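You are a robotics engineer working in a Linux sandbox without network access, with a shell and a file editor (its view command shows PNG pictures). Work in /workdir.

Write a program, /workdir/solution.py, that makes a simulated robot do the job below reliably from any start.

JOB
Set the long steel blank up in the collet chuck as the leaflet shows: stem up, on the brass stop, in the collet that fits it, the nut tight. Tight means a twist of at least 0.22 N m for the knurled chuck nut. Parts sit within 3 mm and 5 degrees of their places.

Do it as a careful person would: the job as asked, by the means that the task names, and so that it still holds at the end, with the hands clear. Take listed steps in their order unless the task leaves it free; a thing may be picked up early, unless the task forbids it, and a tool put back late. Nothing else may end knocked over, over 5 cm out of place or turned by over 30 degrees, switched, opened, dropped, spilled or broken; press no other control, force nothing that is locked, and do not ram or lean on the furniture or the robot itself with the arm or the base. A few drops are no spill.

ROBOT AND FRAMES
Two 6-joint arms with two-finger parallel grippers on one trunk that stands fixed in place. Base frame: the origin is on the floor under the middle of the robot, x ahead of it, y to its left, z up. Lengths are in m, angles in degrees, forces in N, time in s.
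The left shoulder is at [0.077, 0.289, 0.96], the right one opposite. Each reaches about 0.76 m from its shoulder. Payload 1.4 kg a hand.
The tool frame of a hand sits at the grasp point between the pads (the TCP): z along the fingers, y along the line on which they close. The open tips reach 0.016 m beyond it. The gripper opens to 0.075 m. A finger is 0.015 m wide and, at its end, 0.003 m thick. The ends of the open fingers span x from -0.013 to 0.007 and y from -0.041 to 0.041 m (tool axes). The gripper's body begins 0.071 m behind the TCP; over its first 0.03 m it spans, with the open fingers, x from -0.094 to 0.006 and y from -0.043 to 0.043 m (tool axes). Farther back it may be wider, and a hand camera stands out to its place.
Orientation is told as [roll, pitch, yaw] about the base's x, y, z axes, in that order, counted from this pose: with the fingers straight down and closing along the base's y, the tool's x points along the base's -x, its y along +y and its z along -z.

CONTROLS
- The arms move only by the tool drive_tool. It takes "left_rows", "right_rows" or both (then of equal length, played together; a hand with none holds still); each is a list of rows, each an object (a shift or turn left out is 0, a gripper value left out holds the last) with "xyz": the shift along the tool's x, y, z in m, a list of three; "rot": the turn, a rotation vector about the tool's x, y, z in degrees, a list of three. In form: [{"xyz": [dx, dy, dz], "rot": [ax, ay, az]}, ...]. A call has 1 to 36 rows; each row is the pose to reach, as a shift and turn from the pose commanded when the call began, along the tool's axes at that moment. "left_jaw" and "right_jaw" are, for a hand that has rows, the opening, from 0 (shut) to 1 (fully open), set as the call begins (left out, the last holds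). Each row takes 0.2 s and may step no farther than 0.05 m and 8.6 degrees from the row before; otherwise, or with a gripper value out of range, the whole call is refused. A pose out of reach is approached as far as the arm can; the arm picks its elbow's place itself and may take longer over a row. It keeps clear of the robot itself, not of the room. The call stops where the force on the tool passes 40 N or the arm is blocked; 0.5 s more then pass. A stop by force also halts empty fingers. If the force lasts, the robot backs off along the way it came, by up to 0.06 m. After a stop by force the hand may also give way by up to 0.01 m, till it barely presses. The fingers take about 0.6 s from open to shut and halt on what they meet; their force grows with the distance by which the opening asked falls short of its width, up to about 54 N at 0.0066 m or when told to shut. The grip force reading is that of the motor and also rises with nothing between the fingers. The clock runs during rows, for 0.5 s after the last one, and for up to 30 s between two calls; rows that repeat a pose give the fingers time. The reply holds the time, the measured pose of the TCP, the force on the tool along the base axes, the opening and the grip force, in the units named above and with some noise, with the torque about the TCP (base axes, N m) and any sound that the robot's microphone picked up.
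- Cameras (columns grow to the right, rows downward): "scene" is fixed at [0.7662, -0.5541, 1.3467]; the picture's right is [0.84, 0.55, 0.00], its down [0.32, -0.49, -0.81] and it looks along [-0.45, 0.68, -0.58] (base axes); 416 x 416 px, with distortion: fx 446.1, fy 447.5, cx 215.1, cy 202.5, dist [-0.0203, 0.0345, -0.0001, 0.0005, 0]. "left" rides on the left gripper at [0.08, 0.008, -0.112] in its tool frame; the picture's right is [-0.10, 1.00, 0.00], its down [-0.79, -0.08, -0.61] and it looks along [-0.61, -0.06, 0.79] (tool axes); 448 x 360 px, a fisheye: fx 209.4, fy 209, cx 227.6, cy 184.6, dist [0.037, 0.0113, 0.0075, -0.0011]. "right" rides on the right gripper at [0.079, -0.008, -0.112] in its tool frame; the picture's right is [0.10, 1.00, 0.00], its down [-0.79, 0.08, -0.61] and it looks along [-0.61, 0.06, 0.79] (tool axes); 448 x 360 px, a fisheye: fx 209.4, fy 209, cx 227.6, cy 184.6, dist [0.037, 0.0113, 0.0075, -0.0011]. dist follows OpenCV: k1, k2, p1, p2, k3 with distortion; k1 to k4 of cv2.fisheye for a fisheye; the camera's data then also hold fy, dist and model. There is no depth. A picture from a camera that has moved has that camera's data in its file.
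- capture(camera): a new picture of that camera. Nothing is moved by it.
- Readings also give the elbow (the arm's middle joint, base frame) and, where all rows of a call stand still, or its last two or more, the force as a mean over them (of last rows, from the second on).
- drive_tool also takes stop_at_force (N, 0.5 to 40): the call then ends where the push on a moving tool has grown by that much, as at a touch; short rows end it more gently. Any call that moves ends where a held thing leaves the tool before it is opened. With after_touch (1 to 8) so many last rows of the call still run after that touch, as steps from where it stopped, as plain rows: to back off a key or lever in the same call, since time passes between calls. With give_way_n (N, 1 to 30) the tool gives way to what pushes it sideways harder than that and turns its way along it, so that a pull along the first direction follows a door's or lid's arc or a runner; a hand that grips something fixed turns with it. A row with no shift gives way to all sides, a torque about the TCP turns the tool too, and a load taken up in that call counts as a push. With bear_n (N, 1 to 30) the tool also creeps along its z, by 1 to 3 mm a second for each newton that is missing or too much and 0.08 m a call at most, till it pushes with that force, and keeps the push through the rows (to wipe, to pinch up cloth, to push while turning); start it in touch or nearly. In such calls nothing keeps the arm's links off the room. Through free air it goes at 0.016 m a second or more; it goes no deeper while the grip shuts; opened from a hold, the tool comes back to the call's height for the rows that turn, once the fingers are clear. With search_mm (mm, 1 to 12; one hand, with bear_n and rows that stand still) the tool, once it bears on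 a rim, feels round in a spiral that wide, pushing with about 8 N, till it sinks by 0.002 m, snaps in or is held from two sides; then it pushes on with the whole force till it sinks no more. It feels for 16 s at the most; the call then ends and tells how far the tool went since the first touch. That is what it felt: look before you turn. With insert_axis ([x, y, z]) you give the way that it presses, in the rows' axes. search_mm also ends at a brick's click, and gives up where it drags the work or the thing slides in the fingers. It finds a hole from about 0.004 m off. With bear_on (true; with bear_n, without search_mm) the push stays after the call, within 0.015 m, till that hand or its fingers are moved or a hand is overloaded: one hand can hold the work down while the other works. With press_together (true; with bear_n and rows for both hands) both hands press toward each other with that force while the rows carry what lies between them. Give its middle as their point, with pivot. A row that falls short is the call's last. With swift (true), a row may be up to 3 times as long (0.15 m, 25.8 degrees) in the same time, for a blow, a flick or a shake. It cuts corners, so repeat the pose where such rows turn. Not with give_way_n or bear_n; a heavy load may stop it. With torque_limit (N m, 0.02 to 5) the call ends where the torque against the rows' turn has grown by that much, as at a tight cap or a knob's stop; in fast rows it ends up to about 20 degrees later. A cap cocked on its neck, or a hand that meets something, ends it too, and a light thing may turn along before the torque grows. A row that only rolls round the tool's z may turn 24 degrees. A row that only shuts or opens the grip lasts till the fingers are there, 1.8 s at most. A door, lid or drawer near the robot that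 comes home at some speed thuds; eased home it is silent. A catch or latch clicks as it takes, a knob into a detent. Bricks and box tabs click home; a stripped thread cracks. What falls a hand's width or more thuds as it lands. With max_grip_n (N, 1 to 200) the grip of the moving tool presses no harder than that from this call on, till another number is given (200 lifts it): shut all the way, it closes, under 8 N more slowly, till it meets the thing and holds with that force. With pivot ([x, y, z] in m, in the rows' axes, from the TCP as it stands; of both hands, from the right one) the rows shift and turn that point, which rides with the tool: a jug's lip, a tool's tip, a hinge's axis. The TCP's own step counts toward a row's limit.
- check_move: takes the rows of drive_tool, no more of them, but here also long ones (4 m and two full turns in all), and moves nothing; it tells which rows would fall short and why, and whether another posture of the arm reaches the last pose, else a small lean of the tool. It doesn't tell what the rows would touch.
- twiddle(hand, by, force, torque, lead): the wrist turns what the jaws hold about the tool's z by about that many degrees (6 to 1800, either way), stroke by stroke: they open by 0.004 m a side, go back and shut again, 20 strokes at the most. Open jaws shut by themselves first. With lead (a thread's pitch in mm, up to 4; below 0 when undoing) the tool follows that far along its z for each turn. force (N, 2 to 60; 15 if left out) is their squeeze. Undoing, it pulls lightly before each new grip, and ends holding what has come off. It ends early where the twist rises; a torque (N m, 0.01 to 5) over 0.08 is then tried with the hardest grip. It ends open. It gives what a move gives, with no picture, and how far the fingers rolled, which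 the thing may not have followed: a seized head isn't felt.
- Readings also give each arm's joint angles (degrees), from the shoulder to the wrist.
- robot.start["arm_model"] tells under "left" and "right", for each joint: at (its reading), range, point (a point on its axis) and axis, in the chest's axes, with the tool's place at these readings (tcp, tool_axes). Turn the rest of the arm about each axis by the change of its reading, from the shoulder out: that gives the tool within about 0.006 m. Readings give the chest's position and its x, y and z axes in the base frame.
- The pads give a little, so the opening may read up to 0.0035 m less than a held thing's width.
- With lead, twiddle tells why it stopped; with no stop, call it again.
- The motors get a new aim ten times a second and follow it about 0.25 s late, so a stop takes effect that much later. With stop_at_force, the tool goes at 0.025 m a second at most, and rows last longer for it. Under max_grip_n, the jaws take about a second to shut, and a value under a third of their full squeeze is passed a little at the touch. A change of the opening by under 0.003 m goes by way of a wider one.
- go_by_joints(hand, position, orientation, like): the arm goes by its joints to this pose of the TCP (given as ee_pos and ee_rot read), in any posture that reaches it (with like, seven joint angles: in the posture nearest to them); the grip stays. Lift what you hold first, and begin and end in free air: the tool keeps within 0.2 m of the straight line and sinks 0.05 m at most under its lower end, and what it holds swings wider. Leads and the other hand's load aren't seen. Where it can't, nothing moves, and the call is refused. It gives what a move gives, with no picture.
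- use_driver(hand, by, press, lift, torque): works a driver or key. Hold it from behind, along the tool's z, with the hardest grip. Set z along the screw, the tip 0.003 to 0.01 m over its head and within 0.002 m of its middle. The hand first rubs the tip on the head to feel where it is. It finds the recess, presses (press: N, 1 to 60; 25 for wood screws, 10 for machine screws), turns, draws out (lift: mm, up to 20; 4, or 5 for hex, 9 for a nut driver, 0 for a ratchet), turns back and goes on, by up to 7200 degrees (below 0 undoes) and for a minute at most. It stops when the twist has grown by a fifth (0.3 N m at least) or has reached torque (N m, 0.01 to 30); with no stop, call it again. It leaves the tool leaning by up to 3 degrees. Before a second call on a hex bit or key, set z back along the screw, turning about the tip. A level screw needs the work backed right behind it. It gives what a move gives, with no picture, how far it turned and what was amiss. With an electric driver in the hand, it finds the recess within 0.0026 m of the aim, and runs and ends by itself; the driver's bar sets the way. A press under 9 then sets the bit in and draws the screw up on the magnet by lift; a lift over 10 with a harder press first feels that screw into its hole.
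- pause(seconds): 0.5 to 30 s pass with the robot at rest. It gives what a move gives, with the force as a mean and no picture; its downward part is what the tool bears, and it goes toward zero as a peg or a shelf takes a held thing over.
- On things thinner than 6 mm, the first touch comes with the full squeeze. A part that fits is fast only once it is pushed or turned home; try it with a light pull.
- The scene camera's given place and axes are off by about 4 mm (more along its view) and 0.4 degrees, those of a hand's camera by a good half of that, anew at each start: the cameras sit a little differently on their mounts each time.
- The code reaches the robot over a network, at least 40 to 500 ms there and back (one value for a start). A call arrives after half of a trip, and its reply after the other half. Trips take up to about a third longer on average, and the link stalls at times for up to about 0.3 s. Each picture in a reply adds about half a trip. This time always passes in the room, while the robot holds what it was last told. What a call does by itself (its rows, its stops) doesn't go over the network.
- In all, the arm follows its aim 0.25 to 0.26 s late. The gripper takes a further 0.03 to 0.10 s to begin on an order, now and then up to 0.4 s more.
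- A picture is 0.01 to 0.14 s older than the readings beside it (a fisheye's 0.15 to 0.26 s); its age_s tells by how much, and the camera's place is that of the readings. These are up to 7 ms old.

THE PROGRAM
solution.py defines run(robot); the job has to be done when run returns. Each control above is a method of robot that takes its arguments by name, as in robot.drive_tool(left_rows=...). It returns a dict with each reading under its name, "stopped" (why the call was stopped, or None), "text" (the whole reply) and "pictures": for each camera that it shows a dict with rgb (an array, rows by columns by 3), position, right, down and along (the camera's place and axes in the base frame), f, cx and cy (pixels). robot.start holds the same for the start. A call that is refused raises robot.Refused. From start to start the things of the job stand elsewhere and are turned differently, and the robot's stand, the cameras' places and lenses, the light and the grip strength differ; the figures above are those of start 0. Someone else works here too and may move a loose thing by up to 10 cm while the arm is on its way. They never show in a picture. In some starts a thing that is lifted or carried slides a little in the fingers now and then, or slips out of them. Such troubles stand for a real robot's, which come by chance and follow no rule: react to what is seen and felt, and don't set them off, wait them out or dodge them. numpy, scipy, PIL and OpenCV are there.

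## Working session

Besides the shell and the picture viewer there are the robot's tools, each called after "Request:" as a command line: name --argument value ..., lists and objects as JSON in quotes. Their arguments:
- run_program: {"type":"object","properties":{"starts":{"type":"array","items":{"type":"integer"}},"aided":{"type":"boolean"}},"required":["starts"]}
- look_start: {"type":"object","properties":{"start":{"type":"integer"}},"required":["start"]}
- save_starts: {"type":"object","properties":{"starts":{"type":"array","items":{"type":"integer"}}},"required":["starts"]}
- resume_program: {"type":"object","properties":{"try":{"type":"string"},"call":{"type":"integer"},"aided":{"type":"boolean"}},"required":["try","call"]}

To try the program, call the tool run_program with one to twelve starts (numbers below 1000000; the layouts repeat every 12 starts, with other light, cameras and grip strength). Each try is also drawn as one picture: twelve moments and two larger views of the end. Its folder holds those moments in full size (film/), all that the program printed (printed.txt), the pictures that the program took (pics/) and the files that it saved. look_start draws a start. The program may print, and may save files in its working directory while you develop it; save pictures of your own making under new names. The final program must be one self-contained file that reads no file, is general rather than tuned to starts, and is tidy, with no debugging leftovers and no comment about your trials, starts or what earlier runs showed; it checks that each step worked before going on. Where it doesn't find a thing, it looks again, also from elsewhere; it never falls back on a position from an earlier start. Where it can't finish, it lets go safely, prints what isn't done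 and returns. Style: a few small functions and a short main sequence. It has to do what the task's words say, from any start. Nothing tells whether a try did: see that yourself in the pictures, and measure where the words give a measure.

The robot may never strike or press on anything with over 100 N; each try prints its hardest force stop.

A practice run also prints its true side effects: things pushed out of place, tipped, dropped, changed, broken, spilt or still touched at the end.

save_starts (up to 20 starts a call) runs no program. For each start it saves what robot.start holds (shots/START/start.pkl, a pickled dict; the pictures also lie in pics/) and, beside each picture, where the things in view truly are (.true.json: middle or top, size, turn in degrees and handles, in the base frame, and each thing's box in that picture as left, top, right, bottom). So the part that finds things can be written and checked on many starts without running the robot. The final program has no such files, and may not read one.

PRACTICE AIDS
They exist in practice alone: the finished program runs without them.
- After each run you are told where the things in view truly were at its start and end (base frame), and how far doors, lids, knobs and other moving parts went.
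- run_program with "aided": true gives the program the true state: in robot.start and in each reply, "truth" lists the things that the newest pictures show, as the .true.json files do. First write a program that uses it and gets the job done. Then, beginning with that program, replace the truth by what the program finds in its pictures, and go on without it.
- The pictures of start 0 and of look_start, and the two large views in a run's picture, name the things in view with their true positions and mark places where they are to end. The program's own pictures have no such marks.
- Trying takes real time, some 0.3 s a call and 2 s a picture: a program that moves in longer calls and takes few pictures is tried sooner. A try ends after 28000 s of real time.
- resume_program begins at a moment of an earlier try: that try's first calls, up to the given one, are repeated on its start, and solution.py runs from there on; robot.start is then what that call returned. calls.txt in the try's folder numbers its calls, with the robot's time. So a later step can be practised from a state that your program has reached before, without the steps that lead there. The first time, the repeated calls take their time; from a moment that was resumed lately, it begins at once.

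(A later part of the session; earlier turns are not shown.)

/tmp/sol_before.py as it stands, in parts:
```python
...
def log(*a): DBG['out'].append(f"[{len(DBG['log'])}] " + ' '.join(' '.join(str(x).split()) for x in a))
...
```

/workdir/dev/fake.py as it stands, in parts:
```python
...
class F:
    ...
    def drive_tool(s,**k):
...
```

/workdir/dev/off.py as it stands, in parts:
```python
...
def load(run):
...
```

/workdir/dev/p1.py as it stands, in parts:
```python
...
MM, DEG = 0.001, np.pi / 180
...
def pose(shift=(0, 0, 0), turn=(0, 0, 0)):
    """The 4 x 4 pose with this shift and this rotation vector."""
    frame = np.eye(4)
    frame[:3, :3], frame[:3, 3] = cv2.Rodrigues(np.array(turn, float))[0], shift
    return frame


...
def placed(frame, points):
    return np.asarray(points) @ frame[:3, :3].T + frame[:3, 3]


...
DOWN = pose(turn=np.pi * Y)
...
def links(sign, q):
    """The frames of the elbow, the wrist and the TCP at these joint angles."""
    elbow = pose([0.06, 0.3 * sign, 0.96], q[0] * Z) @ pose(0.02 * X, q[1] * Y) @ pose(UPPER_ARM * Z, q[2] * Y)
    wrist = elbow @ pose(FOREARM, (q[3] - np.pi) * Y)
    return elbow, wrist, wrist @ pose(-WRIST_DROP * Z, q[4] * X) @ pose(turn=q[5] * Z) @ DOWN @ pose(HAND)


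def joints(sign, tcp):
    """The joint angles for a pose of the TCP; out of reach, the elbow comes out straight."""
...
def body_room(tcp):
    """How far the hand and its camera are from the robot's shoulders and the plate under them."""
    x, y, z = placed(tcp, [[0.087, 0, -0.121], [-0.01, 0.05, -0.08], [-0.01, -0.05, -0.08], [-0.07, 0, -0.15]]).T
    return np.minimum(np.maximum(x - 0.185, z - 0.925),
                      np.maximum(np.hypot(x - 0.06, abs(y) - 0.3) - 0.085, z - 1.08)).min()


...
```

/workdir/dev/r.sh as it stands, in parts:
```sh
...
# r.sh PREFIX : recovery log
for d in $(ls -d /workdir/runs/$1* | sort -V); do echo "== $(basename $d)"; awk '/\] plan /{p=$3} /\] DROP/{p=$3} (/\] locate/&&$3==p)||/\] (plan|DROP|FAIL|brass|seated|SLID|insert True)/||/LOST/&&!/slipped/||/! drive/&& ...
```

Request:
run_program --starts '[48,49,50,52,53,54,55,56,57,58]' --aided true

```text
start 48: the program ran to its end; ended at 456 s after 235 calls; force stops 0; side effects: none; picture: runs/049_start48/film.png
truly, at the start (base frame, m): depth stop middle [0.583, -0.093, 0.735], turned 144.0 degrees; red-ringed collet middle [0.455, 0.123, 0.738], turned -141.0 degrees; long steel blank middle [0.579, -0.004, 0.772], turned -38.0 degrees; knurled chuck nut middle [0.489, 0.046, 0.733], turned 11.0 degrees; yellow-ringed collet middle [0.277, 0.117, 0.748], turned -45.0 degrees; blue-ringed collet middle [0.364, 0.204, 0.748], turned -45.0 degrees; collet board middle [0.32, 0.16, 0.729], turned -45.0 degrees; collet chuck leaflet middle [0.606, 0.169, 0.867], turned -42.0 degrees; chuck parts board middle [0.538, -0.055, 0.732], turned -38.0 degrees; round nozzle middle [0.574, -0.185, 0.746], turned -45.0 degrees
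truly, at the end (base frame, m): red-ringed collet middle [0.395, 0.009, 0.788], turned -164.0 degrees; long steel blank middle [0.579, -0.004, 0.772], turned -38.0 degrees; knurled chuck nut middle [0.489, 0.046, 0.733], turned 11.0 degrees; blue-ringed collet middle [0.364, 0.204, 0.748], turned -45.0 degrees; yellow-ringed collet middle [0.277, 0.117, 0.748], turned -45.0 degrees; collet board middle [0.32, 0.16, 0.729], turned -45.0 degrees
the stop slipped out of the fingers
the collet slipped out of the fingers

start 49: the program ran to its end; ended at 367 s after 207 calls; force stops 0; side effects: none; picture: runs/049_start49/film.png
truly, at the start (base frame, m): depth stop middle [0.46, 0.155, 0.735], turned 83.0 degrees; red-ringed collet middle [0.499, 0.024, 0.738], turned 103.0 degrees; long steel blank middle [0.602, -0.036, 0.772], turned -47.0 degrees; knurled chuck nut middle [0.577, 0.071, 0.733], turned -178.0 degrees; yellow-ringed collet middle [0.277, 0.117, 0.748], turned -45.0 degrees; blue-ringed collet middle [0.364, 0.204, 0.748], turned -45.0 degrees; collet board middle [0.32, 0.16, 0.729], turned -45.0 degrees; collet chuck leaflet middle [0.601, 0.215, 0.867], turned -45.0 degrees; chuck parts board middle [0.554, -0.081, 0.732], turned -47.0 degrees; round nozzle middle [0.574, -0.185, 0.746], turned -45.0 degrees; coolant valve fitting middle [0.634, -0.125, 0.759], turned -45.0 degrees; two-way branch middle [0.625, -0.236, 0.752], turned -45.0 degrees; hose board middle [0.631, -0.179, 0.73], turned -45.0 degrees
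truly, at the end (base frame, m): depth stop middle [0.336, 0.071, 0.728], turned 61.0 degrees; red-ringed collet middle [0.499, 0.024, 0.738], turned 103.0 degrees; long steel blank middle [0.602, -0.036, 0.772], turned -47.0 degrees; knurled chuck nut middle [0.577, 0.071, 0.733], turned -178.0 degrees; blue-ringed collet middle [0.364, 0.204, 0.748], turned -45.0 degrees; yellow-ringed collet middle [0.277, 0.117, 0.748], turned -45.0 degrees; collet board middle [0.32, 0.16, 0.729], turned -45.0 degrees
the stop slipped out of the fingers
the fingers did not get the stop
Stopped, since the arm was stopped on its way (out of reach). Not done: the stop is not on the chuck, the collet is not on the chuck, the blank is not on the chuck, the nut is not on the chuck, the nut is not tight.

start 50: the program ran to its end; ended at 646 s after 361 calls; force stops 0; side effects: none; picture: runs/049_start50/film.png
truly, at the start (base frame, m): depth stop middle [0.395, -0.088, 0.735], turned -100.0 degrees; red-ringed collet middle [0.499, -0.007, 0.738], turned -52.0 degrees; long steel blank middle [0.622, 0.001, 0.772], turned -41.0 degrees; knurled chuck nut middle [0.488, 0.143, 0.733], turned -172.0 degrees; yellow-ringed collet middle [0.277, 0.117, 0.748], turned -45.0 degrees; blue-ringed collet middle [0.364, 0.204, 0.748], turned -45.0 degrees; collet board middle [0.32, 0.16, 0.729], turned -45.0 degrees; collet chuck leaflet middle [0.606, 0.218, 0.867], turned -46.0 degrees; round nozzle middle [0.574, -0.185, 0.746], turned -45.0 degrees; chuck parts board middle [0.578, -0.049, 0.732], turned -41.0 degrees; coolant valve fitting middle [0.634, -0.125, 0.759], turned -45.0 degrees; two-way branch middle [0.625, -0.236, 0.752], turned -45.0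 degrees; hose board middle [0.631, -0.179, 0.73], turned -45.0 degrees
truly, at the end (base frame, m): red-ringed collet middle [0.396, 0.009, 0.788], turned -104.0 degrees; long steel blank middle [0.622, 0.001, 0.772], turned -41.0 degrees; knurled chuck nut middle [0.488, 0.143, 0.733], turned -172.0 degrees; blue-ringed collet middle [0.364, 0.204, 0.748], turned -45.0 degrees; yellow-ringed collet middle [0.277, 0.117, 0.748], turned -45.0 degrees; collet board middle [0.32, 0.16, 0.729], turned -45.0 degrees
the stop is not where it was
the stop slipped out of the fingers
the collet slipped out of the fingers

start 52: the program ran to its end; ended at 488 s after 283 calls; force stops 0; side effects: none; picture: runs/049_start52/film.png
truly, at the start (base frame, m): depth stop middle [0.571, 0.103, 0.735], turned 8.0 degrees; red-ringed collet middle [0.568, 0.183, 0.738], turned 120.0 degrees; long steel blank middle [0.624, -0.027, 0.772], turned -106.0 degrees; knurled chuck nut middle [0.433, 0.183, 0.738], turned 116.0 degrees; yellow-ringed collet middle [0.478, 0.287, 0.748], turned -90.0 degrees; collet board middle [0.54, 0.287, 0.729], turned -90.0 degrees; round nozzle middle [0.475, -0.137, 0.746], turned -90.0 degrees; blue-ringed collet middle [0.602, 0.287, 0.748], turned -90.0 degrees; two-way branch middle [0.475, -0.209, 0.752], turned -90.0 degrees; hose board middle [0.52, -0.173, 0.73], turned -90.0 degrees; coolant valve fitting middle [0.56, -0.137, 0.759], turned -90.0 degrees; chuck parts board middle [0.561, -0.009, 0.732], turned -106.0 degrees; short hose piece middle [0.565, -0.209, 0.751], turned -90.0 degrees; collet chuck leaflet middle [0.764, 0.122, 0.867], turned -87.0 degrees
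truly, at the end (base frame, m): red-ringed collet middle [0.486, 0.127, 0.788], turned -2.0 degrees; long steel blank middle [0.624, -0.027, 0.772], turned -106.0 degrees; knurled chuck nut middle [0.433, 0.183, 0.738], turned 116.0 degrees; yellow-ringed collet middle [0.478, 0.287, 0.748], turned -90.0 degrees; two-way branch middle [0.475, -0.209, 0.752], turned -90.0 degrees
the stop slipped out of the fingers
the collet slipped out of the fingers

start 53: the program ran to its end; ended at 236 s after 132 calls; force stops 0; side effects: cc stop on the floor; picture: runs/049_start53/film.png
truly, at the start (base frame, m): depth stop middle [0.447, -0.056, 0.735], turned -14.0 degrees; red-ringed collet middle [0.407, 0.113, 0.738], turned -1.0 degrees; long steel blank middle [0.575, -0.02, 0.772], turned -41.0 degrees; knurled chuck nut middle [0.469, 0.085, 0.733], turned 123.0 degrees; yellow-ringed collet middle [0.277, 0.117, 0.748], turned -45.0 degrees; blue-ringed collet middle [0.364, 0.204, 0.748], turned -45.0 degrees; collet board middle [0.32, 0.16, 0.729], turned -45.0 degrees; chuck parts board middle [0.532, -0.071, 0.732], turned -41.0 degrees; round nozzle middle [0.574, -0.185, 0.746], turned -45.0 degrees; collet chuck leaflet middle [0.623, 0.191, 0.867], turned -45.0 degrees; coolant valve fitting middle [0.634, -0.125, 0.759], turned -45.0 degrees; two-way branch middle [0.625, -0.236, 0.752], turned -45.0 degrees; hose board middle [0.631, -0.179, 0.73], turned -45.0 degrees; short hose piece middle [0.689, -0.173, 0.751], turned -45.0 degrees
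truly, at the end (base frame, m): depth stop middle [0.176, -0.193, 0.008], turned -100.0 degrees; red-ringed collet middle [0.407, 0.113, 0.738], turned -1.0 degrees; long steel blank middle [0.575, -0.02, 0.772], turned -41.0 degrees; knurled chuck nut middle [0.469, 0.085, 0.733], turned 123.0 degrees; blue-ringed collet middle [0.364, 0.204, 0.748], turned -45.0 degrees; collet board middle [0.32, 0.16, 0.729], turned -45.0 degrees; yellow-ringed collet middle [0.277, 0.117, 0.748], turned -45.0 degrees
the stop slipped out of the fingers
Stopped, since the stop was not found. Not done: the stop is not on the chuck, the collet is not on the chuck, the blank is not on the chuck, the nut is not on the chuck, the nut is not tight.

start 54: the program ran to its end; ended at 552 s after 277 calls; force stops 0; side effects: cc collet was dropped, not set down; cc stop was dropped, not set down; picture: runs/049_start54/film.png
truly, at the start (base frame, m): depth stop middle [0.423, 0.444, 0.735], turned 109.0 degrees; red-ringed collet middle [0.427, 0.238, 0.738], turned -17.0 degrees; long steel blank middle [0.573, 0.371, 0.772], turned -38.0 degrees; knurled chuck nut middle [0.266, 0.356, 0.733], turned -50.0 degrees; yellow-ringed collet middle [0.241, 0.435, 0.748], turned -45.0 degrees; blue-ringed collet middle [0.329, 0.523, 0.748], turned -45.0 degrees; collet board middle [0.285, 0.479, 0.729], turned -45.0 degrees; collet chuck leaflet middle [0.565, 0.533, 0.867], turned -45.0 degrees; chuck parts board middle [0.533, 0.319, 0.732], turned -38.0 degrees; round nozzle middle [0.539, 0.133, 0.746], turned -45.0 degrees; two-way branch middle [0.59, 0.082, 0.752], turned -45.0 degrees; hose board middle [0.596, 0.139, 0.73], turned -45.0 degrees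; coolant valve fitting middle [0.599, 0.193, 0.759], turned -45.0 degrees
truly, at the end (base frame, m): red-ringed collet middle [0.36, 0.328, 0.788], turned -83.0 degrees; long steel blank middle [0.573, 0.371, 0.772], turned -38.0 degrees; knurled chuck nut middle [0.266, 0.356, 0.733], turned -50.0 degrees; yellow-ringed collet middle [0.241, 0.435, 0.748], turned -45.0 degrees; collet board middle [0.285, 0.479, 0.729], turned -45.0 degrees; blue-ringed collet middle [0.329, 0.523, 0.748], turned -45.0 degrees; collet chuck leaflet middle [0.565, 0.533, 0.867], turned -45.0 degrees; chuck parts board middle [0.533, 0.319, 0.732], turned -38.0 degrees
the stop slipped out of the fingers
the stop slipped out of the fingers
the collet slipped out of the fingers
the collet slipped out of the fingers
the collet slipped out of the fingers

start 55: the program ran to its end; ended at 203 s after 105 calls; force stops 0; side effects: cc stop on the floor; picture: runs/049_start55/film.png
truly, at the start (base frame, m): depth stop middle [0.373, -0.068, 0.735], turned -21.0 degrees; red-ringed collet middle [0.425, 0.209, 0.738], turned -24.0 degrees; long steel blank middle [0.599, -0.009, 0.772], turned -50.0 degrees; knurled chuck nut middle [0.473, 0.155, 0.733], turned -70.0 degrees; blue-ringed collet middle [0.364, 0.204, 0.748], turned -45.0 degrees; collet board middle [0.32, 0.161, 0.729], turned -45.0 degrees; yellow-ringed collet middle [0.276, 0.117, 0.748], turned -45.0 degrees; collet chuck leaflet middle [0.609, 0.198, 0.867], turned -46.0 degrees; chuck parts board middle [0.548, -0.052, 0.732], turned -50.0 degrees; round nozzle middle [0.574, -0.185, 0.746], turned -45.0 degrees; coolant valve fitting middle [0.634, -0.125, 0.759], turned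 -45.0 degrees
truly, at the end (base frame, m): red-ringed collet middle [0.425, 0.209, 0.738], turned -24.0 degrees; long steel blank middle [0.599, -0.009, 0.772], turned -50.0 degrees; knurled chuck nut middle [0.473, 0.155, 0.733], turned -70.0 degrees; blue-ringed collet middle [0.364, 0.204, 0.748], turned -45.0 degrees; collet board middle [0.32, 0.161, 0.729], turned -45.0 degrees; yellow-ringed collet middle [0.276, 0.117, 0.748], turned -45.0 degrees
the stop slipped out of the fingers
Stopped, since the stop was not found. Not done: the stop is not on the chuck, the collet is not on the chuck, the blank is not on the chuck, the nut is not on the chuck, the nut is not tight.

start 56: the program ran to its end; ended at 255 s after 147 calls; force stops 0; side effects: none; picture: runs/049_start56/film.png
truly, at the start (base frame, m): depth stop middle [0.338, 0.073, 0.735], turned 33.0 degrees; red-ringed collet middle [0.634, 0.027, 0.738], turned -115.0 degrees; long steel blank middle [0.563, -0.018, 0.772], turned -48.0 degrees; knurled chuck nut middle [0.506, 0.132, 0.733], turned 42.0 degrees; yellow-ringed collet middle [0.277, 0.117, 0.748], turned -45.0 degrees; blue-ringed collet middle [0.364, 0.204, 0.748], turned -45.0 degrees; collet board middle [0.32, 0.16, 0.729], turned -45.0 degrees; chuck parts board middle [0.514, -0.062, 0.732], turned -48.0 degrees; collet chuck leaflet middle [0.601, 0.215, 0.867], turned -45.0 degrees; round nozzle middle [0.574, -0.185, 0.746], turned -45.0 degrees; coolant valve fitting middle [0.634, -0.125, 0.759], turned -45.0 degrees; two-way branch middle [0.625, -0.236, 0.752], turned -45.0 degrees; hose board middle [0.631, -0.179, 0.73], turned -45.0 degrees; short hose piece middle [0.689,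 -0.173, 0.751], turned -45.0 degrees
truly, at the end (base frame, m): red-ringed collet middle [0.634, 0.027, 0.738], turned -115.0 degrees; long steel blank middle [0.563, -0.018, 0.772], turned -48.0 degrees; knurled chuck nut middle [0.506, 0.132, 0.733], turned 42.0 degrees; blue-ringed collet middle [0.364, 0.204, 0.748], turned -45.0 degrees; collet board middle [0.32, 0.16, 0.729], turned -45.0 degrees; yellow-ringed collet middle [0.277, 0.117, 0.748], turned -45.0 degrees
the stop slipped out of the fingers
Stopped, since the stop was not found. Not done: the stop is not on the chuck, the collet is not on the chuck, the blank is not on the chuck, the nut is not on the chuck, the nut is not tight.

start 57: the program ran to its end; ended at 465 s after 279 calls; force stops 0; side effects: none; picture: runs/049_start57/film.png
truly, at the start (base frame, m): depth stop middle [0.494, 0.047, 0.735], turned -75.0 degrees; red-ringed collet middle [0.395, 0.13, 0.738], turned 58.0 degrees; long steel blank middle [0.587, 0.038, 0.772], turned -43.0 degrees; knurled chuck nut middle [0.685, -0.032, 0.733], turned 93.0 degrees; blue-ringed collet middle [0.364, 0.204, 0.748], turned -45.0 degrees; yellow-ringed collet middle [0.277, 0.117, 0.748], turned -45.0 degrees; collet board middle [0.32, 0.16, 0.729], turned -45.0 degrees; collet chuck leaflet middle [0.598, 0.213, 0.867], turned -44.0 degrees; chuck parts board middle [0.542, -0.01, 0.732], turned -43.0 degrees; round nozzle middle [0.574, -0.185, 0.746], turned -45.0 degrees; coolant valve fitting middle [0.634, -0.125, 0.759], turned -45.0 degrees
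truly, at the end (base frame, m): red-ringed collet middle [0.395, 0.009, 0.788], turned -98.0 degrees; long steel blank middle [0.587, 0.038, 0.772], turned -43.0 degrees; knurled chuck nut middle [0.685, -0.032, 0.733], turned 93.0 degrees; blue-ringed collet middle [0.364, 0.204, 0.748], turned -45.0 degrees; collet board middle [0.32, 0.16, 0.729], turned -45.0 degrees; yellow-ringed collet middle [0.276, 0.117, 0.748], turned -45.0 degrees
the stop slipped out of the fingers
the collet slipped out of the fingers

start 58: the program ran to its end; ended at 694 s after 314 calls; force stops 0; side effects: none; picture: runs/049_start58/film.png
truly, at the start (base frame, m): depth stop middle [0.43, 0.167, 0.735], turned -132.0 degrees; red-ringed collet middle [0.479, 0.205, 0.738], turned -130.0 degrees; long steel blank middle [0.563, 0.055, 0.772], turned -25.0 degrees; knurled chuck nut middle [0.679, -0.024, 0.733], turned -113.0 degrees; blue-ringed collet middle [0.364, 0.204, 0.748], turned -45.0 degrees; yellow-ringed collet middle [0.277, 0.117, 0.748], turned -45.0 degrees; collet board middle [0.32, 0.16, 0.729], turned -45.0 degrees; collet chuck leaflet middle [0.601, 0.215, 0.867], turned -45.0 degrees; chuck parts board middle [0.535, -0.004, 0.732], turned -25.0 degrees; round nozzle middle [0.574, -0.185, 0.746], turned -45.0 degrees; coolant valve fitting middle [0.634, -0.125, 0.759], turned -45.0 degrees; two-way branch middle [0.625, -0.236, 0.752], turned -45.0 degrees; hose board middle [0.631, -0.179, 0.73], turned -45.0 degrees; short hose piece middle [0.689, -0.173, 0.751], turned -45.0 degrees
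truly, at the end (base frame, m): depth stop middle [0.395, 0.009, 0.755], turned -21.0 degrees; red-ringed collet middle [0.395, 0.009, 0.788], turned -80.0 degrees; long steel blank middle [0.563, 0.055, 0.772], turned -25.0 degrees; knurled chuck nut middle [0.679, -0.024, 0.733], turned -113.0 degrees; blue-ringed collet middle [0.364, 0.204, 0.748], turned -45.0 degrees; collet board middle [0.32, 0.16, 0.729], turned -45.0 degrees; yellow-ringed collet middle [0.277, 0.117, 0.748], turned -45.0 degrees
the stop slipped out of the fingers
the collet slipped out of the fingers
the collet slipped out of the fingers
```

```bash
cd /workdir/runs; for s in 48 49 50 52 54 56 57 58; do echo "== $s"; grep -E "REMOVAL|DROP|LOST|BEARS|\] width|!|\] truth|insert" 049_start$s/out.txt | sed -E 's/ blank:.*//; s/the commanded pose.*//' | cut -c1-150 | head -24; done
```

```text
== 48
[76] width 15.4
[80] DROP stop [ 540.22 -116.36 791.74]
[82] LOST the stop slipped out of the fingers
[82] truth stop:[ 525. -107. 745.] tilt 0 yaw 144.0 collet:[455. 123. 738.] tilt 0 yaw -141.0
[110] width 15.299999999999999
[125] insert False [ 0.53 0.65 66.49] [-0.5 -0.8 1.5]
[127] truth stop:[395. 10. 755.] tilt 0 yaw 142.0 collet:[455. 123. 738.] tilt 0 yaw -141.0
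[148] width 23.7
[150] ! drive_tool stopped in row 4 (left hand): the held thing left the tool; 
[151] LOST the collet slipped out of the fingers
[151] truth stop:[395. 10. 755.] tilt 0 yaw 142.0 collet:[448. 101. 731.] tilt 81 yaw -179.0
[165] plan collet REMOVAL left 0.9 [-11. 0. 30.] [[-0.93 0.38 -0. ] [ 0.05 0.11 -0.99]] 44 [[ 0.5 0.87 0. ] [ 0.11 -0.06 -0.99] [ 0.39 0.12 0.74]]
[182] width 24.299999999999997
[190] truth stop:[395. 10. 755.] tilt 0 yaw 142.0 collet:[392. 118. 731.] tilt 81 yaw 74.0
[215] width 24.400000000000002
[225] insert False [-0.46 0.01 68.71] [-2.1 -0.6 0.7]
[227] truth stop:[395. 10. 755.] tilt 0 yaw 142.0 collet:[395. 9. 788.] tilt 0 yaw -164.0
== 49
[48] width 15.6
[52] ! drive_tool None ['heard: thud']
[52] DROP stop [470.9 152.52 823.31]
[54] LOST the stop slipped out of the fingers
[54] truth stop:[342. 168. 738.] tilt 90 yaw -1.0 collet:[499. 24. 738.] tilt 0 yaw 103.0
[66] plan stop REMOVAL left 24.3 [-19. 4. 13.] [[ 0.02 0.98 0.17] [ 0.5 0.14 -0.86]] 48 [[ 0.5 0.87 0. ] [ 0.43 -0.25 -0.87] [ 0.41 0.12 0.74]]
[82] width 29.2
[89] truth stop:[394. 126. 728.] tilt 90 yaw -32.0 collet:[499. 24. 738.] tilt 0 yaw 103.0
[143] width 0.0
[144] LOST the fingers did not get the stop
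[144] truth stop:[475. 95. 728.] tilt 90 yaw 107.0 collet:[499. 24. 738.] tilt 0 yaw 103.0
[159] plan stop REMOVAL left 19.5 [-14. -0. 15.] [[ 0.97 0.25 -0. ] [ 0. -0.01 -1. ]] 48 [[ 0.87 -0.5 -0. ] [-0. 0. -1. ] [ 0.35 0.07 0.74]]
[173] width 29.1
[181] truth stop:[336. 71. 728.] tilt 90 yaw 61.0 collet:[499. 24. 738.] tilt 0 yaw 103.0
== 50
[66] LOST the stop is not where it was
[66] truth stop:[448. -67. 735.] tilt 0 yaw -101.0 collet:[499. -7. 738.] tilt 0 yaw -52.0
[97] width 15.5
[101] ! drive_tool None ['heard: thud']
[101] DROP stop [462.17 -69.36 825.8 ]
[103] LOST the stop slipped out of the fingers
[103] truth stop:[475. -50. 728.] tilt 90 yaw -60.0 collet:[499. -7. 738.] tilt 0 yaw -52.0
[114] plan stop REMOVAL right 21.3 [-14. -0. 15.] [[ 0.87 0.48 0. ] [ 0. -0. -1. ]] 48 [[-1. 0. -0. ] [ 0. 0. -1. ] [ 0.35 0.07 0.74]]
[128] width 29.2
[136] truth stop:[343. 78. 728.] tilt 90 yaw 91.0 collet:[499. -7. 738.] tilt 0 yaw -52.0
[162] width 15.299999999999999
[170] truth stop:[464. -86. 728.] tilt 90 yaw 121.0 collet:[499. -7. 738.] tilt 0 yaw -52.0
[195] width 15.5
[215] insert False [-0.67 0.05 66.75] [-0.5 -3.2 -0.9]
[217] truth stop:[395. 9. 755.] tilt 0 yaw 169.0 collet:[499. -7. 738.] tilt 0 yaw -52.0
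[242] width 24.1
[244] ! drive_tool stopped in row 4 (right hand): the held thing left the tool; 
[245] LOST the collet slipped out of the fingers
[245] truth stop:[395. 9. 755.] tilt 0 yaw 169.0 collet:[439. -44. 731.] tilt 82 yaw -149.0
[257] plan collet REMOVAL right 0.7 [-11. 0. 31.] [[ 0.78 0.62 -0. ] [ 0.07 -0.09 -0.99]] 44 [[-0.5 0.87 -0. ] [ 0.12 0.07 -0.99] [ 0.46 -0.1 0.74]]
[271] width 24.5
[279] truth stop:[395. 9. 755.] tilt 0 yaw 169.0 collet:[449. -95. 731.] tilt 82 yaw -68.0
[303] width 23.900000000000002
[310] truth stop:[395. 9. 755.] tilt 0 yaw 169.0 collet:[ 456. -105. 731.] tilt 82 yaw -8.0
== 52
[46] width 15.0
[50] ! drive_tool None ['heard: thud']
[50] DROP stop [490.77 141.01 824.99]
[52] LOST the stop slipped out of the fingers
[52] truth stop:[416. 65. 728.] tilt 90 yaw -82.0 collet:[568. 183. 738.] tilt 0 yaw 120.0
[74] plan stop REMOVAL left 22.0 [-14. -0. 15.] [[ 0.99 0.13 -0. ] [ 0. -0. -1. ]] 48 [[-1. 0. -0. ] [ 0. 0. -1. ] [ 0.51 0.21 0.74]]
[88] width 29.2
[97] truth stop:[495. 205. 728.] tilt 90 yaw 91.0 collet:[568. 183. 738.] tilt 0 yaw 120.0
[123] width 15.299999999999999
[136] insert False [-0.35 0.39 67.11] [ 0. 0.5 -0.4]
[138] truth stop:[486. 127. 755.] tilt 180 yaw 164.0 collet:[568. 183. 738.] tilt 0 yaw 120.0
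[157] width 24.1
[161] ! drive_tool None ['heard: thud']
[161] DROP collet [571.75 175.36 846.74]
[163] LOST the collet slipped out of the fingers
[163] truth stop:[486. 127. 755.] tilt 180 yaw 164.0 collet:[578. 174. 731.] tilt 81 yaw 86.0
[175] plan collet REMOVAL left 0.1 [-11. -0. 32.] [[ 0.22 0.98 -0. ] [ 0.38 -0.08 -0.92]] 44 [[ 0. 1. -0. ] [ 0.39 -0. -0.92] [ 0.61 0.22 0.74]]
[189] width 24.1
[196] truth stop:[486. 127. 755.] tilt 180 yaw 164.0 collet:[597. 217. 731.] tilt 81 yaw 101.0
[223] width 24.2
[231] truth stop:[486. 127. 755.] tilt 180 yaw 164.0 collet:[552. 202. 731.] tilt 81 yaw -172.0
[261] width 24.7
[273] insert False [-0.15 -0.27 68.35] [-1. -1.1 1.5]
[275] truth stop:[486. 127. 755.] tilt 180 yaw 164.0 collet:[486. 127. 788.] tilt 0 yaw -2.0
== 54
[46] width 15.2
[50] ! drive_tool None ['heard: thud']
[50] DROP stop [423.14 444.82 846.76]
[52] LOST the stop slipped out of the fingers
[52] truth stop:[453. 456. 728.] tilt 90 yaw 110.0 collet:[427. 238. 738.] tilt 0 yaw -17.0
[64] plan stop REMOVAL left 19.5 [-15. 2. 15.] [[-0.94 -0.34 -0. ] [-0.08 0.23 -0.97]] 48 [[-0.5 0.87 0. ] [ 0.22 0.13 -0.97] [ 0.38 0.48 0.74]]
[80] width 28.9
[82] ! drive_tool stopped in row 17 (left hand): the held thing left the tool; 
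[83] LOST the stop slipped out of the fingers
[83] truth stop:[408. 474. 728.] tilt 90 yaw 64.0 collet:[427. 238. 738.] tilt 0 yaw -17.0
[107] width 15.5
[114] truth stop:[357. 451. 728.] tilt 90 yaw 120.0 collet:[427. 238. 738.] tilt 0 yaw -17.0
[139] width 15.100000000000001
[149] insert False [-0.34 0.4 65.85] [-0.4 -0.1 0.8]
[151] truth stop:[360. 328. 755.] tilt 180 yaw 68.0 collet:[427. 238. 738.] tilt 0 yaw -17.0
[169] width 23.8
[173] ! drive_tool None ['heard: thud']
[173] DROP collet [419.06 246.48 847.27]
[175] LOST the collet slipped out of the fingers
[175] truth stop:[360. 328. 755.] tilt 180 yaw 68.0 collet:[410. 251. 731.] tilt 81 yaw -62.0
[187] plan collet REMOVAL left 0.2 [-11. -0. 29.] [[-0.01 1. 0. ] [ 0.39 0. -0.92]] 44 [[-0.5 0.87 0. ] [ 0.32 0.19 -0.93] [ 0.34 0.45 0.74]]
[203] width 24.299999999999997
[205] ! drive_tool stopped in row 17 (left hand): the held thing left the tool; 
[206] LOST the collet slipped out of the fingers
== 56
[75] width 15.2
[79] ! drive_tool None ['heard: thud']
[79] DROP stop [322.2 49.16 830.64]
[81] LOST the stop slipped out of the fingers
[81] truth stop:[232. -19. 54.] tilt 90 yaw 146.0 collet:[634. 27. 738.] tilt 0 yaw -115.0
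== 57
[52] width 15.2
[56] ! drive_tool None ['heard: thud']
[56] DROP stop [476.72 44.92 844.77]
[58] LOST the stop slipped out of the fingers
[58] truth stop:[508. 34. 728.] tilt 90 yaw -24.0 collet:[395. 130. 738.] tilt 0 yaw 58.0
[72] plan stop REMOVAL right 19.4 [-15. -4. 15.] [[ 0.4 0.92 0. ] [ 0.46 -0.2 -0.87]] 48 [[-1. 0. -0. ] [ 0. 0.5 -0.87] [ 0.46 0.07 0.74]]
[114] width 29.2
[122] truth stop:[458. 80. 728.] tilt 90 yaw 89.0 collet:[395. 130. 738.] tilt 0 yaw 58.0
[151] width 15.5
[164] insert False [-0.33 0.16 65.66] [-0.7 0.9 0. ]
[166] truth stop:[395. 9. 755.] tilt 180 yaw -26.0 collet:[395. 130. 738.] tilt 0 yaw 58.0
[190] width 24.1
[194] ! drive_tool None ['heard: thud']
[194] DROP collet [393.78 130.15 826.03]
[196] LOST the collet slipped out of the fingers
[196] truth stop:[395. 9. 755.] tilt 180 yaw -26.0 collet:[385. 122. 731.] tilt 81 yaw 52.0
[208] plan collet REMOVAL left 0.1 [-11. 0. 29.] [[ 0.52 0.86 0. ] [ 0.33 -0.2 -0.92]] 44 [[ 0.5 0.87 0. ] [ 0.32 -0.19 -0.93] [ 0.45 0.1 0.74]]
[224] width 24.299999999999997
[231] truth stop:[395. 9. 755.] tilt 180 yaw -26.0 collet:[455. 101. 731.] tilt 81 yaw 50.0
[259] width 24.299999999999997
[269] insert False [-0.2 -0.75 67.14] [0. 2.4 0.1]
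[271] truth stop:[395. 9. 755.] tilt 180 yaw -26.0 collet:[395. 9. 788.] tilt 0 yaw -98.0
== 58
[45] width 15.299999999999999
[49] ! drive_tool None ['heard: thud']
[49] DROP stop [439.28 163.38 845.87]
[51] LOST the stop slipped out of the fingers
[51] truth stop:[414. 155. 728.] tilt 90 yaw -169.0 collet:[479. 205. 738.] tilt 0 yaw -130.0
[63] plan stop REMOVAL left 19.0 [-14. 0. 15.] [[-0.17 0.99 0. ] [ 0.01 0. -1. ]] 48 [[ 0.5 0.87 0. ] [ 0. 0. -1. ] [ 0.44 0.11 0.74]]
[76] width 29.0
[83] truth stop:[429. 118. 728.] tilt 90 yaw 149.0 collet:[479. 205. 738.] tilt 0 yaw -130.0
[108] width 15.4
[118] insert False [ 0.29 -0.81 65.38] [-0.6 2. 0.4]
[120] truth stop:[395. 9. 755.] tilt 180 yaw -21.0 collet:[479. 205. 738.] tilt 0 yaw -130.0
[138] width 24.0
[142] DROP collet [477.33 213.93 806.25]
[144] LOST the collet slipped out of the fingers
[144] truth stop:[395. 9. 755.] tilt 180 yaw -21.0 collet:[484. 187. 731.] tilt 81 yaw -155.0
[155] plan collet REMOVAL left 0.3 [-11. -0. 30.] [[ 0.95 0.31 -0. ] [-0.04 0.13 -0.99]] 44 [[ 0.5 0.87 -0. ] [-0.11 0.06 -0.99] [ 0.45 0.11 0.74]]
[169] width 24.5
[176] truth stop:[395. 9. 755.] tilt 180 yaw -21.0 collet:[436. 116. 731.] tilt 82 yaw -111.0
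[200] width 24.2
[207] truth stop:[395. 9. 755.] tilt 180 yaw -21.0 collet:[447. 122. 731.] tilt 82 yaw -170.0
[261] width 24.6
[262] ! drive_tool stopped in row 6 (right hand): the held thing left the tool; 
[263] LOST the collet slipped out of the fingers
[263] truth stop:[395. 9. 755.] tilt 180 yaw -21.0 collet:[445. 121. 731.] tilt 82 yaw -170.0
```

```bash
cd /workdir/runs; awk -F'[][]' '$2>=89' 049_start49/out.txt | grep -vE " per | reg |spot|conform|fit_views" | awk -F'[][]' '!(/ fit / && ($2<=101 || $2>=144 && $2<=193))' | sed -E 's/swell \[[^]]*\]//; s/the commanded pose.*//' | cut -c1-170 | head -90; echo; grep -h "left the tool" */out.txt | grep -oE "! drive_tool stopped in row [0-9]+" | awk '{print $NF}' | sort -n | uniq -c | tr -s ' \n' ' '
```

```text
[89] truth stop:[394. 126. 728.] tilt 90 yaw -32.0 collet:[499. 24. 738.] tilt 0 yaw 103.0 blank:[602. -36. 772.] tilt 0 yaw -47.0 nut:[577. 71. 733.] tilt 0 yaw -178.0
[100] locate stop 0.91 [412.6 119.9 729.8] [-0.55 -0.84 0.01] stop:[394. 126. 728.] tilt 90 yaw -32.0
[100] locate collet 0.63 [518. 18.3 738.9] [ 0.01 -0. 1. ] collet:[499. 24. 738.] tilt 0 yaw 103.0
[100] locate blank 0 [618.9 -39.9 774.8] [-0. 0.01 1. ] blank:[602. -36. 772.] tilt 0 yaw -47.0
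[100] locate nut 0.58 [596.4 64.6 733.3] [0. 0. 1.] nut:[577. 71. 733.] tilt 0 yaw -178.0
[100] plan stop right -45 [3.71 0.12] [ 48.5 51. 99.17 -15.04 5.8 5.89] roll 0 spare 18 
[130] fit stop 0.97 mid [409.7 118.6 728. ] d [ 0.4 -0.4 3.1 -12.1 0.6]  stop:[394. 126. 728.] tilt 90 yaw -32.0
[133] miss [-0.95 -1.72 -1.9 ]
[139] miss [-2.1 0.38 -1.6 ]
[142] miss [0.02 0.18 0.76]
[143] width 0.0
[144] LOST the fingers did not get the stop
[144] truth stop:[475. 95. 728.] tilt 90 yaw 107.0 collet:[499. 24. 738.] tilt 0 yaw 103.0 blank:[602. -36. 772.] tilt 0 yaw -47.0 nut:[577. 71. 733.] tilt 0 yaw -178.0
[159] locate stop 0.93 [490.8 85.9 726.7] [-0.97 -0.25 0.01] stop:[475. 95. 728.] tilt 90 yaw 107.0
[159] locate collet 0.55 [518. 18.3 738.9] [ 0.01 -0. 1. ] collet:[499. 24. 738.] tilt 0 yaw 103.0
[159] locate blank 0 [618.9 -39.9 774.8] [-0. 0.01 1. ] blank:[602. -36. 772.] tilt 0 yaw -47.0
[159] locate nut 0.91 [593.4 60.7 732.1] [ 0. -0. 1.] nut:[577. 71. 733.] tilt 0 yaw -178.0
[159] plan stop REMOVAL left 19.5 [-14. -0. 15.] [[ 0.97 0.25 -0. ] [ 0. -0.01 -1. ]] 48 [[ 0.87 -0.5 -0. ] [-0. 0. -1. ] [ 0.35 0.07 0.74]]
[159] plan stop right -45 [4.04 0.49] [ 50.57 56.71 85.8 -4.3 -25.1 -27.34] roll 0 spare 18 
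[166] miss [ 0.72 0.78 -0.82]
[172] miss [0.93 0.38 0.16]
[173] width 29.1
[181] truth stop:[336. 71. 728.] tilt 90 yaw 61.0 collet:[499. 24. 738.] tilt 0 yaw 103.0 blank:[602. -36. 772.] tilt 0 yaw -47.0 nut:[577. 71. 733.] tilt 0 yaw -178.0
[192] locate stop 0.87 [351.1 64.5 728.7] [-0.86 0.51 0.01] stop:[336. 71. 728.] tilt 90 yaw 61.0
[192] locate collet 0.69 [513.3 14.6 739. ] [ 0.01 -0. 1. ] collet:[499. 24. 738.] tilt 0 yaw 103.0
[192] locate blank 0 [618.9 -39.9 774.8] [-0. 0.01 1. ] blank:[602. -36. 772.] tilt 0 yaw -47.0
[192] locate nut 0.57 [593.4 60.7 732.1] [ 0. -0. 1.] nut:[577. 71. 733.] tilt 0 yaw -178.0
[192] plan stop right -55 [8.19 3.98] [ 64.18 48.78 93.08 27.7 -36.89 -95.48] roll 10 spare 18 
[199] fit stop 1.0 mid [350.9 64.8 729.3] d [ -1. 1.8 0.5 -14.6 -0. ]  stop:[336. 71. 728.] tilt 90 yaw 61.0
[207] cpu 57.019704043000004

 1 1 3 2 1 3 2 4 6 5 18 6 6 7 11 8 8 9 7 10 2 11 1 13 1 16 2 17 
```

```bash
cd /workdir/runs; awk -F'[][]' '$2>=193' 049_start49/out.txt | cut -c1-330 | head -30; grep -l "out of reach" */out.txt | wc -l;  grep -c "! drive_tool.*out of reach" 03[5-9]*/out.txt 04*/out.txt | grep -v ":0" | tr '\n' ' '; sed -n '/^def body_room/,/^def /p;/^def joint_room/,/^$/p' ../dev/p1.py; grep -n -B1 -A3 "^LIMITS\|^RANGES" ../dev/p1.py
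```

```text
[199] reg r 12456 5.4 1.1 [-1.6 1.4 -1.1]
[199] per stop [32] [np.int64(32)]
[199] fit stop 1.0 mid [350.9 64.8 729.3] d [ -1. 1.8 0.5 -14.6 -0. ] swell [-0.3 0. 0. ] stop:[336. 71. 728.] tilt 90 yaw 61.0
[199] conform stop 0.2 [ -1. 1.8 0.5 -14.6 -0. ]
[207] cpu 57.019704043000004
18
def joint_room(q):
    """How far the joints are from their limits; a millimetre of reach that is left counts as a degree."""
    reach = (UPPER_ARM + norm(FOREARM)) * (1 - np.cos((q[2] - STRAIGHT) / 2)) - 0.002
    return min((q - JOINT_RANGE[0]).min(), (JOINT_RANGE[1] - q).min(), reach / MM * DEG)

def body_room(tcp):
    """How far the hand and its camera are from the robot's shoulders and the plate under them."""
    x, y, z = placed(tcp, [[0.087, 0, -0.121], [-0.01, 0.05, -0.08], [-0.01, -0.05, -0.08], [-0.07, 0, -0.15]]).T
    return np.minimum(np.maximum(x - 0.185, z - 0.925),
                      np.maximum(np.hypot(x - 0.06, abs(y) - 0.3) - 0.085, z - 1.08)).min()


# ---------------------------------------------------------------- estimation

class Belief:
    """A Kalman filter over named quantities: the errors of the arms and the places of things."""

    def __init__(self):
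        self.mean, self.cov, self.slots = np.zeros(0), np.zeros((0, 0)), {}

    def __getitem__(self, name):
        return self.mean[self.slots[name]]

    def __contains__(self, name):
        return name in self.slots

    def spread(self, name):
        return self.cov[np.ix_(self.slots[name], self.slots[name])]

    def put(self, name, mean, sigma):
        """Start a quantity afresh."""
        if name not in self:
            self.slots[name] = len(self.mean) + np.arange(len(mean))
            self.mean, self.cov = np.pad(self.mean, (0, len(mean))), np.pad(self.cov, (0, len(mean)))
        self.loosen(name, sigma, keep=0)
        self.mean[self.slots[name]] = mean

    def loosen(self, name, sigma, keep=1):
        """Scale a quantity by `keep` and let it drift by `sigma`."""
        at, scale = self.slots[name], np.ones(len(self.mean))
        scale[at] = keep
        self.mean, self.cov = self.mean * scale, self.cov * np.outer(scale, scale)
        self.cov[at, at] += np.square(sigma)

    def update(self, names, misfit, trust=1):
        """Take in measurements. misfit() gives a row for each, in sigmas; outliers lose their weight."""
        at = np.concatenate([self.slots[name] for name in names])
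        prior = self.mean.copy()
        for tolerance in (60, 20, 8, 4, 3, 3):
            miss, slopes = misfit(), []
            for i in at:
                self.mean[i] += 1e-6
                slopes.append((misfit() - miss) / 1e-6)
                self.mean[i] -= 1e-6
            weight = trust / np.sqrt(1 + (miss ** 2).sum(1, keepdims=True) / tolerance ** 2)
            slope = (slopes * weight).reshape(len(at), -1).T
            spread = self.cov[:, at] @ slope.T
            gain = spread @ inv(slope @ spread[at] + np.eye(miss.size))
            self.mean = prior + gain @ (slope @ (self.mean - prior)[at] - (miss * weight).ravel())
        self.cov = self.cov - gain @ spread.T
        self.cov = (self.cov + self.cov.T) / 2


# ---------------------------------------------------------------- pictures

BRIGHT, RED, YELLOW, BLUE = np.float32([[0.7, 0.3, 0], [1, -0.7, -0.3], [0.8, 0.2, -1], [-0.8, -0.2, 1]])
ANY_TINT = np.transpose([BRIGHT, RED])


def is_green(r, g, b):
```

```bash
cd /workdir/dev; grep -n "JOINT_RANGE =" -A2 p1.py; cat > t89.py <<'E'
from off import *
start,L=pickle.load(open('/workdir/runs/049_start49/log.pkl','rb'))
for i,(n,kw,r) in enumerate(L):
    if i>=194 and n=='drive_tool':
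        print(i+1,len(kw.get('right_rows',[])),r['right_ee_pos'],r['right_joint angles'],(joints(-1,pose(r['right_ee_pos'],Rotation.from_euler('xyz',r['right_ee_rot'],degrees=True).as_rotvec())@DOWN)/DEG).round(1))
        print('    ',[l[:260] for l in r['text'].split('\n') if 'reach' in l])
import re
n=0
for f in sorted(glob.glob('/workdir/runs/03[6-9]*/log.pkl')+glob.glob('/workdir/runs/04*/log.pkl')):
    _,L=pickle.load(open(f,'rb')); k=[i+1 for i,(n,kw,r) in enumerate(L) if 'out of reach' in r['text']]
    if k: print(f.split('/')[-2],k)
E
python3 t89.py
```

```text
64:JOINT_RANGE = np.array([[-100, -60, 24, -88, -88, -118], [100, 118, 170, 86, 88, 118]]) * DEG
65-JAW = 0.075
66-FINGER = np.array([[-57, 1.9, -43.6], [-6.5, 0, 15.5], [5.7, 0, 15.2], [6.1, 2.55, 15.6],
195 17 [0.3151, -0.3245, 0.9711] [-0.4, 1.0, 0.0, 105.2, 69.3, 103.8, 23.4] [ -0.4   1.  105.2  69.3 -13.8 -23.4]
     []
196 17 [0.3829, -0.1193, 0.9126] [35.3, 20.8, 0.0, 95.2, 57.5, 116.5, 63.5] [ 35.3  20.7  95.3  57.4 -26.5 -63.5]
     []
197 15 [0.3021, 0.0939, 0.8522] [66.7, 37.4, 0.0, 86.9, 47.1, 127.3, 98.3] [ 66.7  37.4  86.9  47.1 -37.4 -98.3]
     []
200 4 [0.303, 0.0946, 0.8275] [66.6, 39.6, 0.0, 89.3, 42.3, 127.3, 98.4] [ 66.6  39.5  89.4  42.1 -37.4 -98.3]
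     ["right hand out of reach, approached as far as the arm can: row 2 (row 2: the arm would meet the robot's body; short by 0.005 m and 0.0 degrees)"]
201 2 [0.303, 0.0946, 0.8275] [66.6, 39.5, 0.0, 89.3, 42.3, 127.3, 98.4] [ 66.6  39.7  89.2  42.5 -37.4 -98.5]
     ["right hand out of reach, approached as far as the arm can: row 1 (row 1: the arm would meet the robot's body; short by 0.017 m and 0.0 degrees)"]
202 2 [0.3031, 0.0946, 0.8275] [66.6, 39.5, 0.0, 89.3, 42.3, 127.3, 98.4] [ 66.6  39.6  89.2  42.3 -37.3 -98.4]
     ["right hand out of reach, approached as far as the arm can: row 1 (row 1: the arm would meet the robot's body; short by 0.017 m and 0.0 degrees)"]
203 2 [0.3031, 0.0945, 0.8274] [66.6, 39.6, 0.0, 89.3, 42.3, 127.3, 98.4] [ 66.6  39.6  89.3  42.3 -37.3 -98.4]
     ["right hand out of reach, approached as far as the arm can: row 1 (row 1: the arm would meet the robot's body; short by 0.018 m and 0.0 degrees)"]
204 5 [0.3028, 0.0934, 0.8651] [66.6, 36.4, 0.0, 85.5, 49.6, 127.5, 98.3] [ 66.6  36.5  85.4  49.6 -37.5 -98.3]
     []
205 17 [0.3815, -0.1468, 0.931] [31.5, 17.3, 0.0, 95.6, 60.1, 115.5, 59.1] [ 31.5  17.2  95.6  60.2 -25.5 -59.1]
     []
206 17 [0.3018, -0.3398, 0.9809] [-4.1, -0.8, 0.0, 104.9, 71.9, 102.8, 19.4] [ -4.1  -0.8 104.8  71.9 -12.7 -19.4]
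     []
207 15 [0.178, -0.4038, 1.0041] [-34.9, -18.0, 0.0, 114.0, 81.5, 92.3, -14.6] [-34.8 -18.  113.9  81.6  -2.4  14.5]
     []
049_start49 [51, 52, 200, 201, 202, 203]
049_start52 [49]
049_start53 [76, 77]
049_start56 [78, 79, 81]
049_start57 [193, 194]
049_start58 [48, 49]
```

```bash
cd /workdir/dev; cat > t90.py <<'E'
from off import *
np.set_printoptions(precision=3)
for f in sorted(glob.glob('/workdir/runs/*/log.pkl')):
    try: _,L=pickle.load(open(f,'rb'))
    except Exception: continue
    last=-9
    for i,x in enumerate(L):
        try: n,kw,r=x
        except Exception: break
        l=[l for l in r.get('text','').split('\n') if "meet the robot" in l]
        if l and n=='drive_tool':
            if i-last>3:
                s=l[0].split()[0]; T=pose(r[s+'_ee_pos'],Rotation.from_euler('xyz',r[s+'_ee_rot'],degrees=True).as_rotvec())@DOWN; sg=1 if s=='left' else -1
                e,w,_=links(sg,joints(sg,T))
                print(f.split('/')[-2],i+1,s,(joints(sg,T)/DEG).round(),'room',round(body_room(T),3),'cam',placed(T,[.087,0,-.121]),'wrist',w[:3,3],'elb',e[:3,3],l[0][l[0].index('short'):][:18])
            last=i
E
python3 t90.py; grep -n -A3 "^class Trouble\|^class Lost" p1.py
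```

```text
022_start18 363 left [ 27. -35. 145.  50. -10. -20.] room -0.026 cam [0.086 0.353 0.987] wrist [0.167 0.354 1.149] elb [-0.057  0.241  1.176] short by 0.004 m a
049_start49 200 right [ 67.  40.  89.  42. -37. -98.] room -0.01 cam [0.175 0.156 0.873] wrist [0.225 0.082 1.056] elb [ 0.135 -0.127  1.164] short by 0.005 m a
14:class Trouble(Exception):
15-    """A step did not work."""
16-
17-
18:class Lost(Trouble):
19-    """A part is no longer where it was."""
20-
21-
```

```bash
cd /workdir/dev; grep -E "REMOVAL|DROP|LOST|BEARS|\] width|!|\] truth|insert|plan" ../runs/049_start54/out.txt | sed -E 's/ blank:.*//; s/the commanded pose.*//' | cut -c1-170 | tail -14; python3 - <<'E'
import pickle
_,L=pickle.load(open('/workdir/runs/049_start54/log.pkl','rb'))
for i in (80,81,82,203,204,205):
    n,kw,r=L[i-1]; print(i,len(kw['left_rows']),r['clock'],r['left_ee_pos'],r['left_ee_rot'],r['left_contact_force'],r['left_grip_width'],r['left_grip_force'])
E
```

```text
[187] plan collet REMOVAL left 0.2 [-11. -0. 29.] [[-0.01 1. 0. ] [ 0.39 0. -0.92]] 44 [[-0.5 0.87 0. ] [ 0.32 0.19 -0.93] [ 0.34 0.45 0.74]]
[187] plan collet left -45 [3.81 0.61] [-10.17 27.46 147.65 -34.99 5.93 11.91] roll 0 spare 18 
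[203] width 24.299999999999997
[205] ! drive_tool stopped in row 17 (left hand): the held thing left the tool; 
[206] LOST the collet slipped out of the fingers
[206] truth stop:[360. 328. 755.] tilt 180 yaw 68.0 collet:[361. 456. 731.] tilt 81 yaw -29.0
[217] plan collet left -40 [3.1 0.23] [ 27.71 28.18 154.78 -47.89 2.27 6.15] roll 0 spare 18 
[231] width 24.299999999999997
[233] LOST the collet slipped out of the fingers
[233] truth stop:[360. 328. 755.] tilt 180 yaw 68.0 collet:[353. 448. 731.] tilt 81 yaw -33.0
[245] plan collet left -40 [3.12 0.25] [ 26.06 27.06 156.83 -48.16 4.88 9.01] roll 0 spare 18 
[259] width 23.900000000000002
[269] insert False [-0.72 -0.05 68.83] [ 0.4 -0.1 0. ]
[271] truth stop:[360. 327. 755.] tilt 180 yaw 69.0 collet:[360. 328. 788.] tilt 0 yaw -83.0
80 2 149.6 [0.4558, 0.4629, 0.7451] [-4.1, -14.1, 115.0] [1.2, -0.9, 0.1] 0.0289 35.1
81 6 151.6 [0.4543, 0.463, 0.7679] [-4.0, -14.1, 115.1] [-0.5, -0.8, -2.2] 0.0289 35.0
82 17 156.4 [0.4072, 0.4751, 0.7721] [-2.9, -14.4, 50.3] [2.7, 0.4, -1.4] 0.0 45.0
203 2 395.8 [0.3988, 0.2481, 0.7475] [-2.6, -23.7, 3.7] [-0.9, -0.6, 0.7] 0.0243 34.4
204 6 397.8 [0.3988, 0.2478, 0.7713] [-2.6, -23.5, 3.6] [-0.3, 0.1, -1.9] 0.0243 34.3
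205 17 402.8 [0.3544, 0.4534, 0.7928] [-2.1, -24.3, 33.5] [0.4, 0.6, 0.6] 0.0 4.4
```

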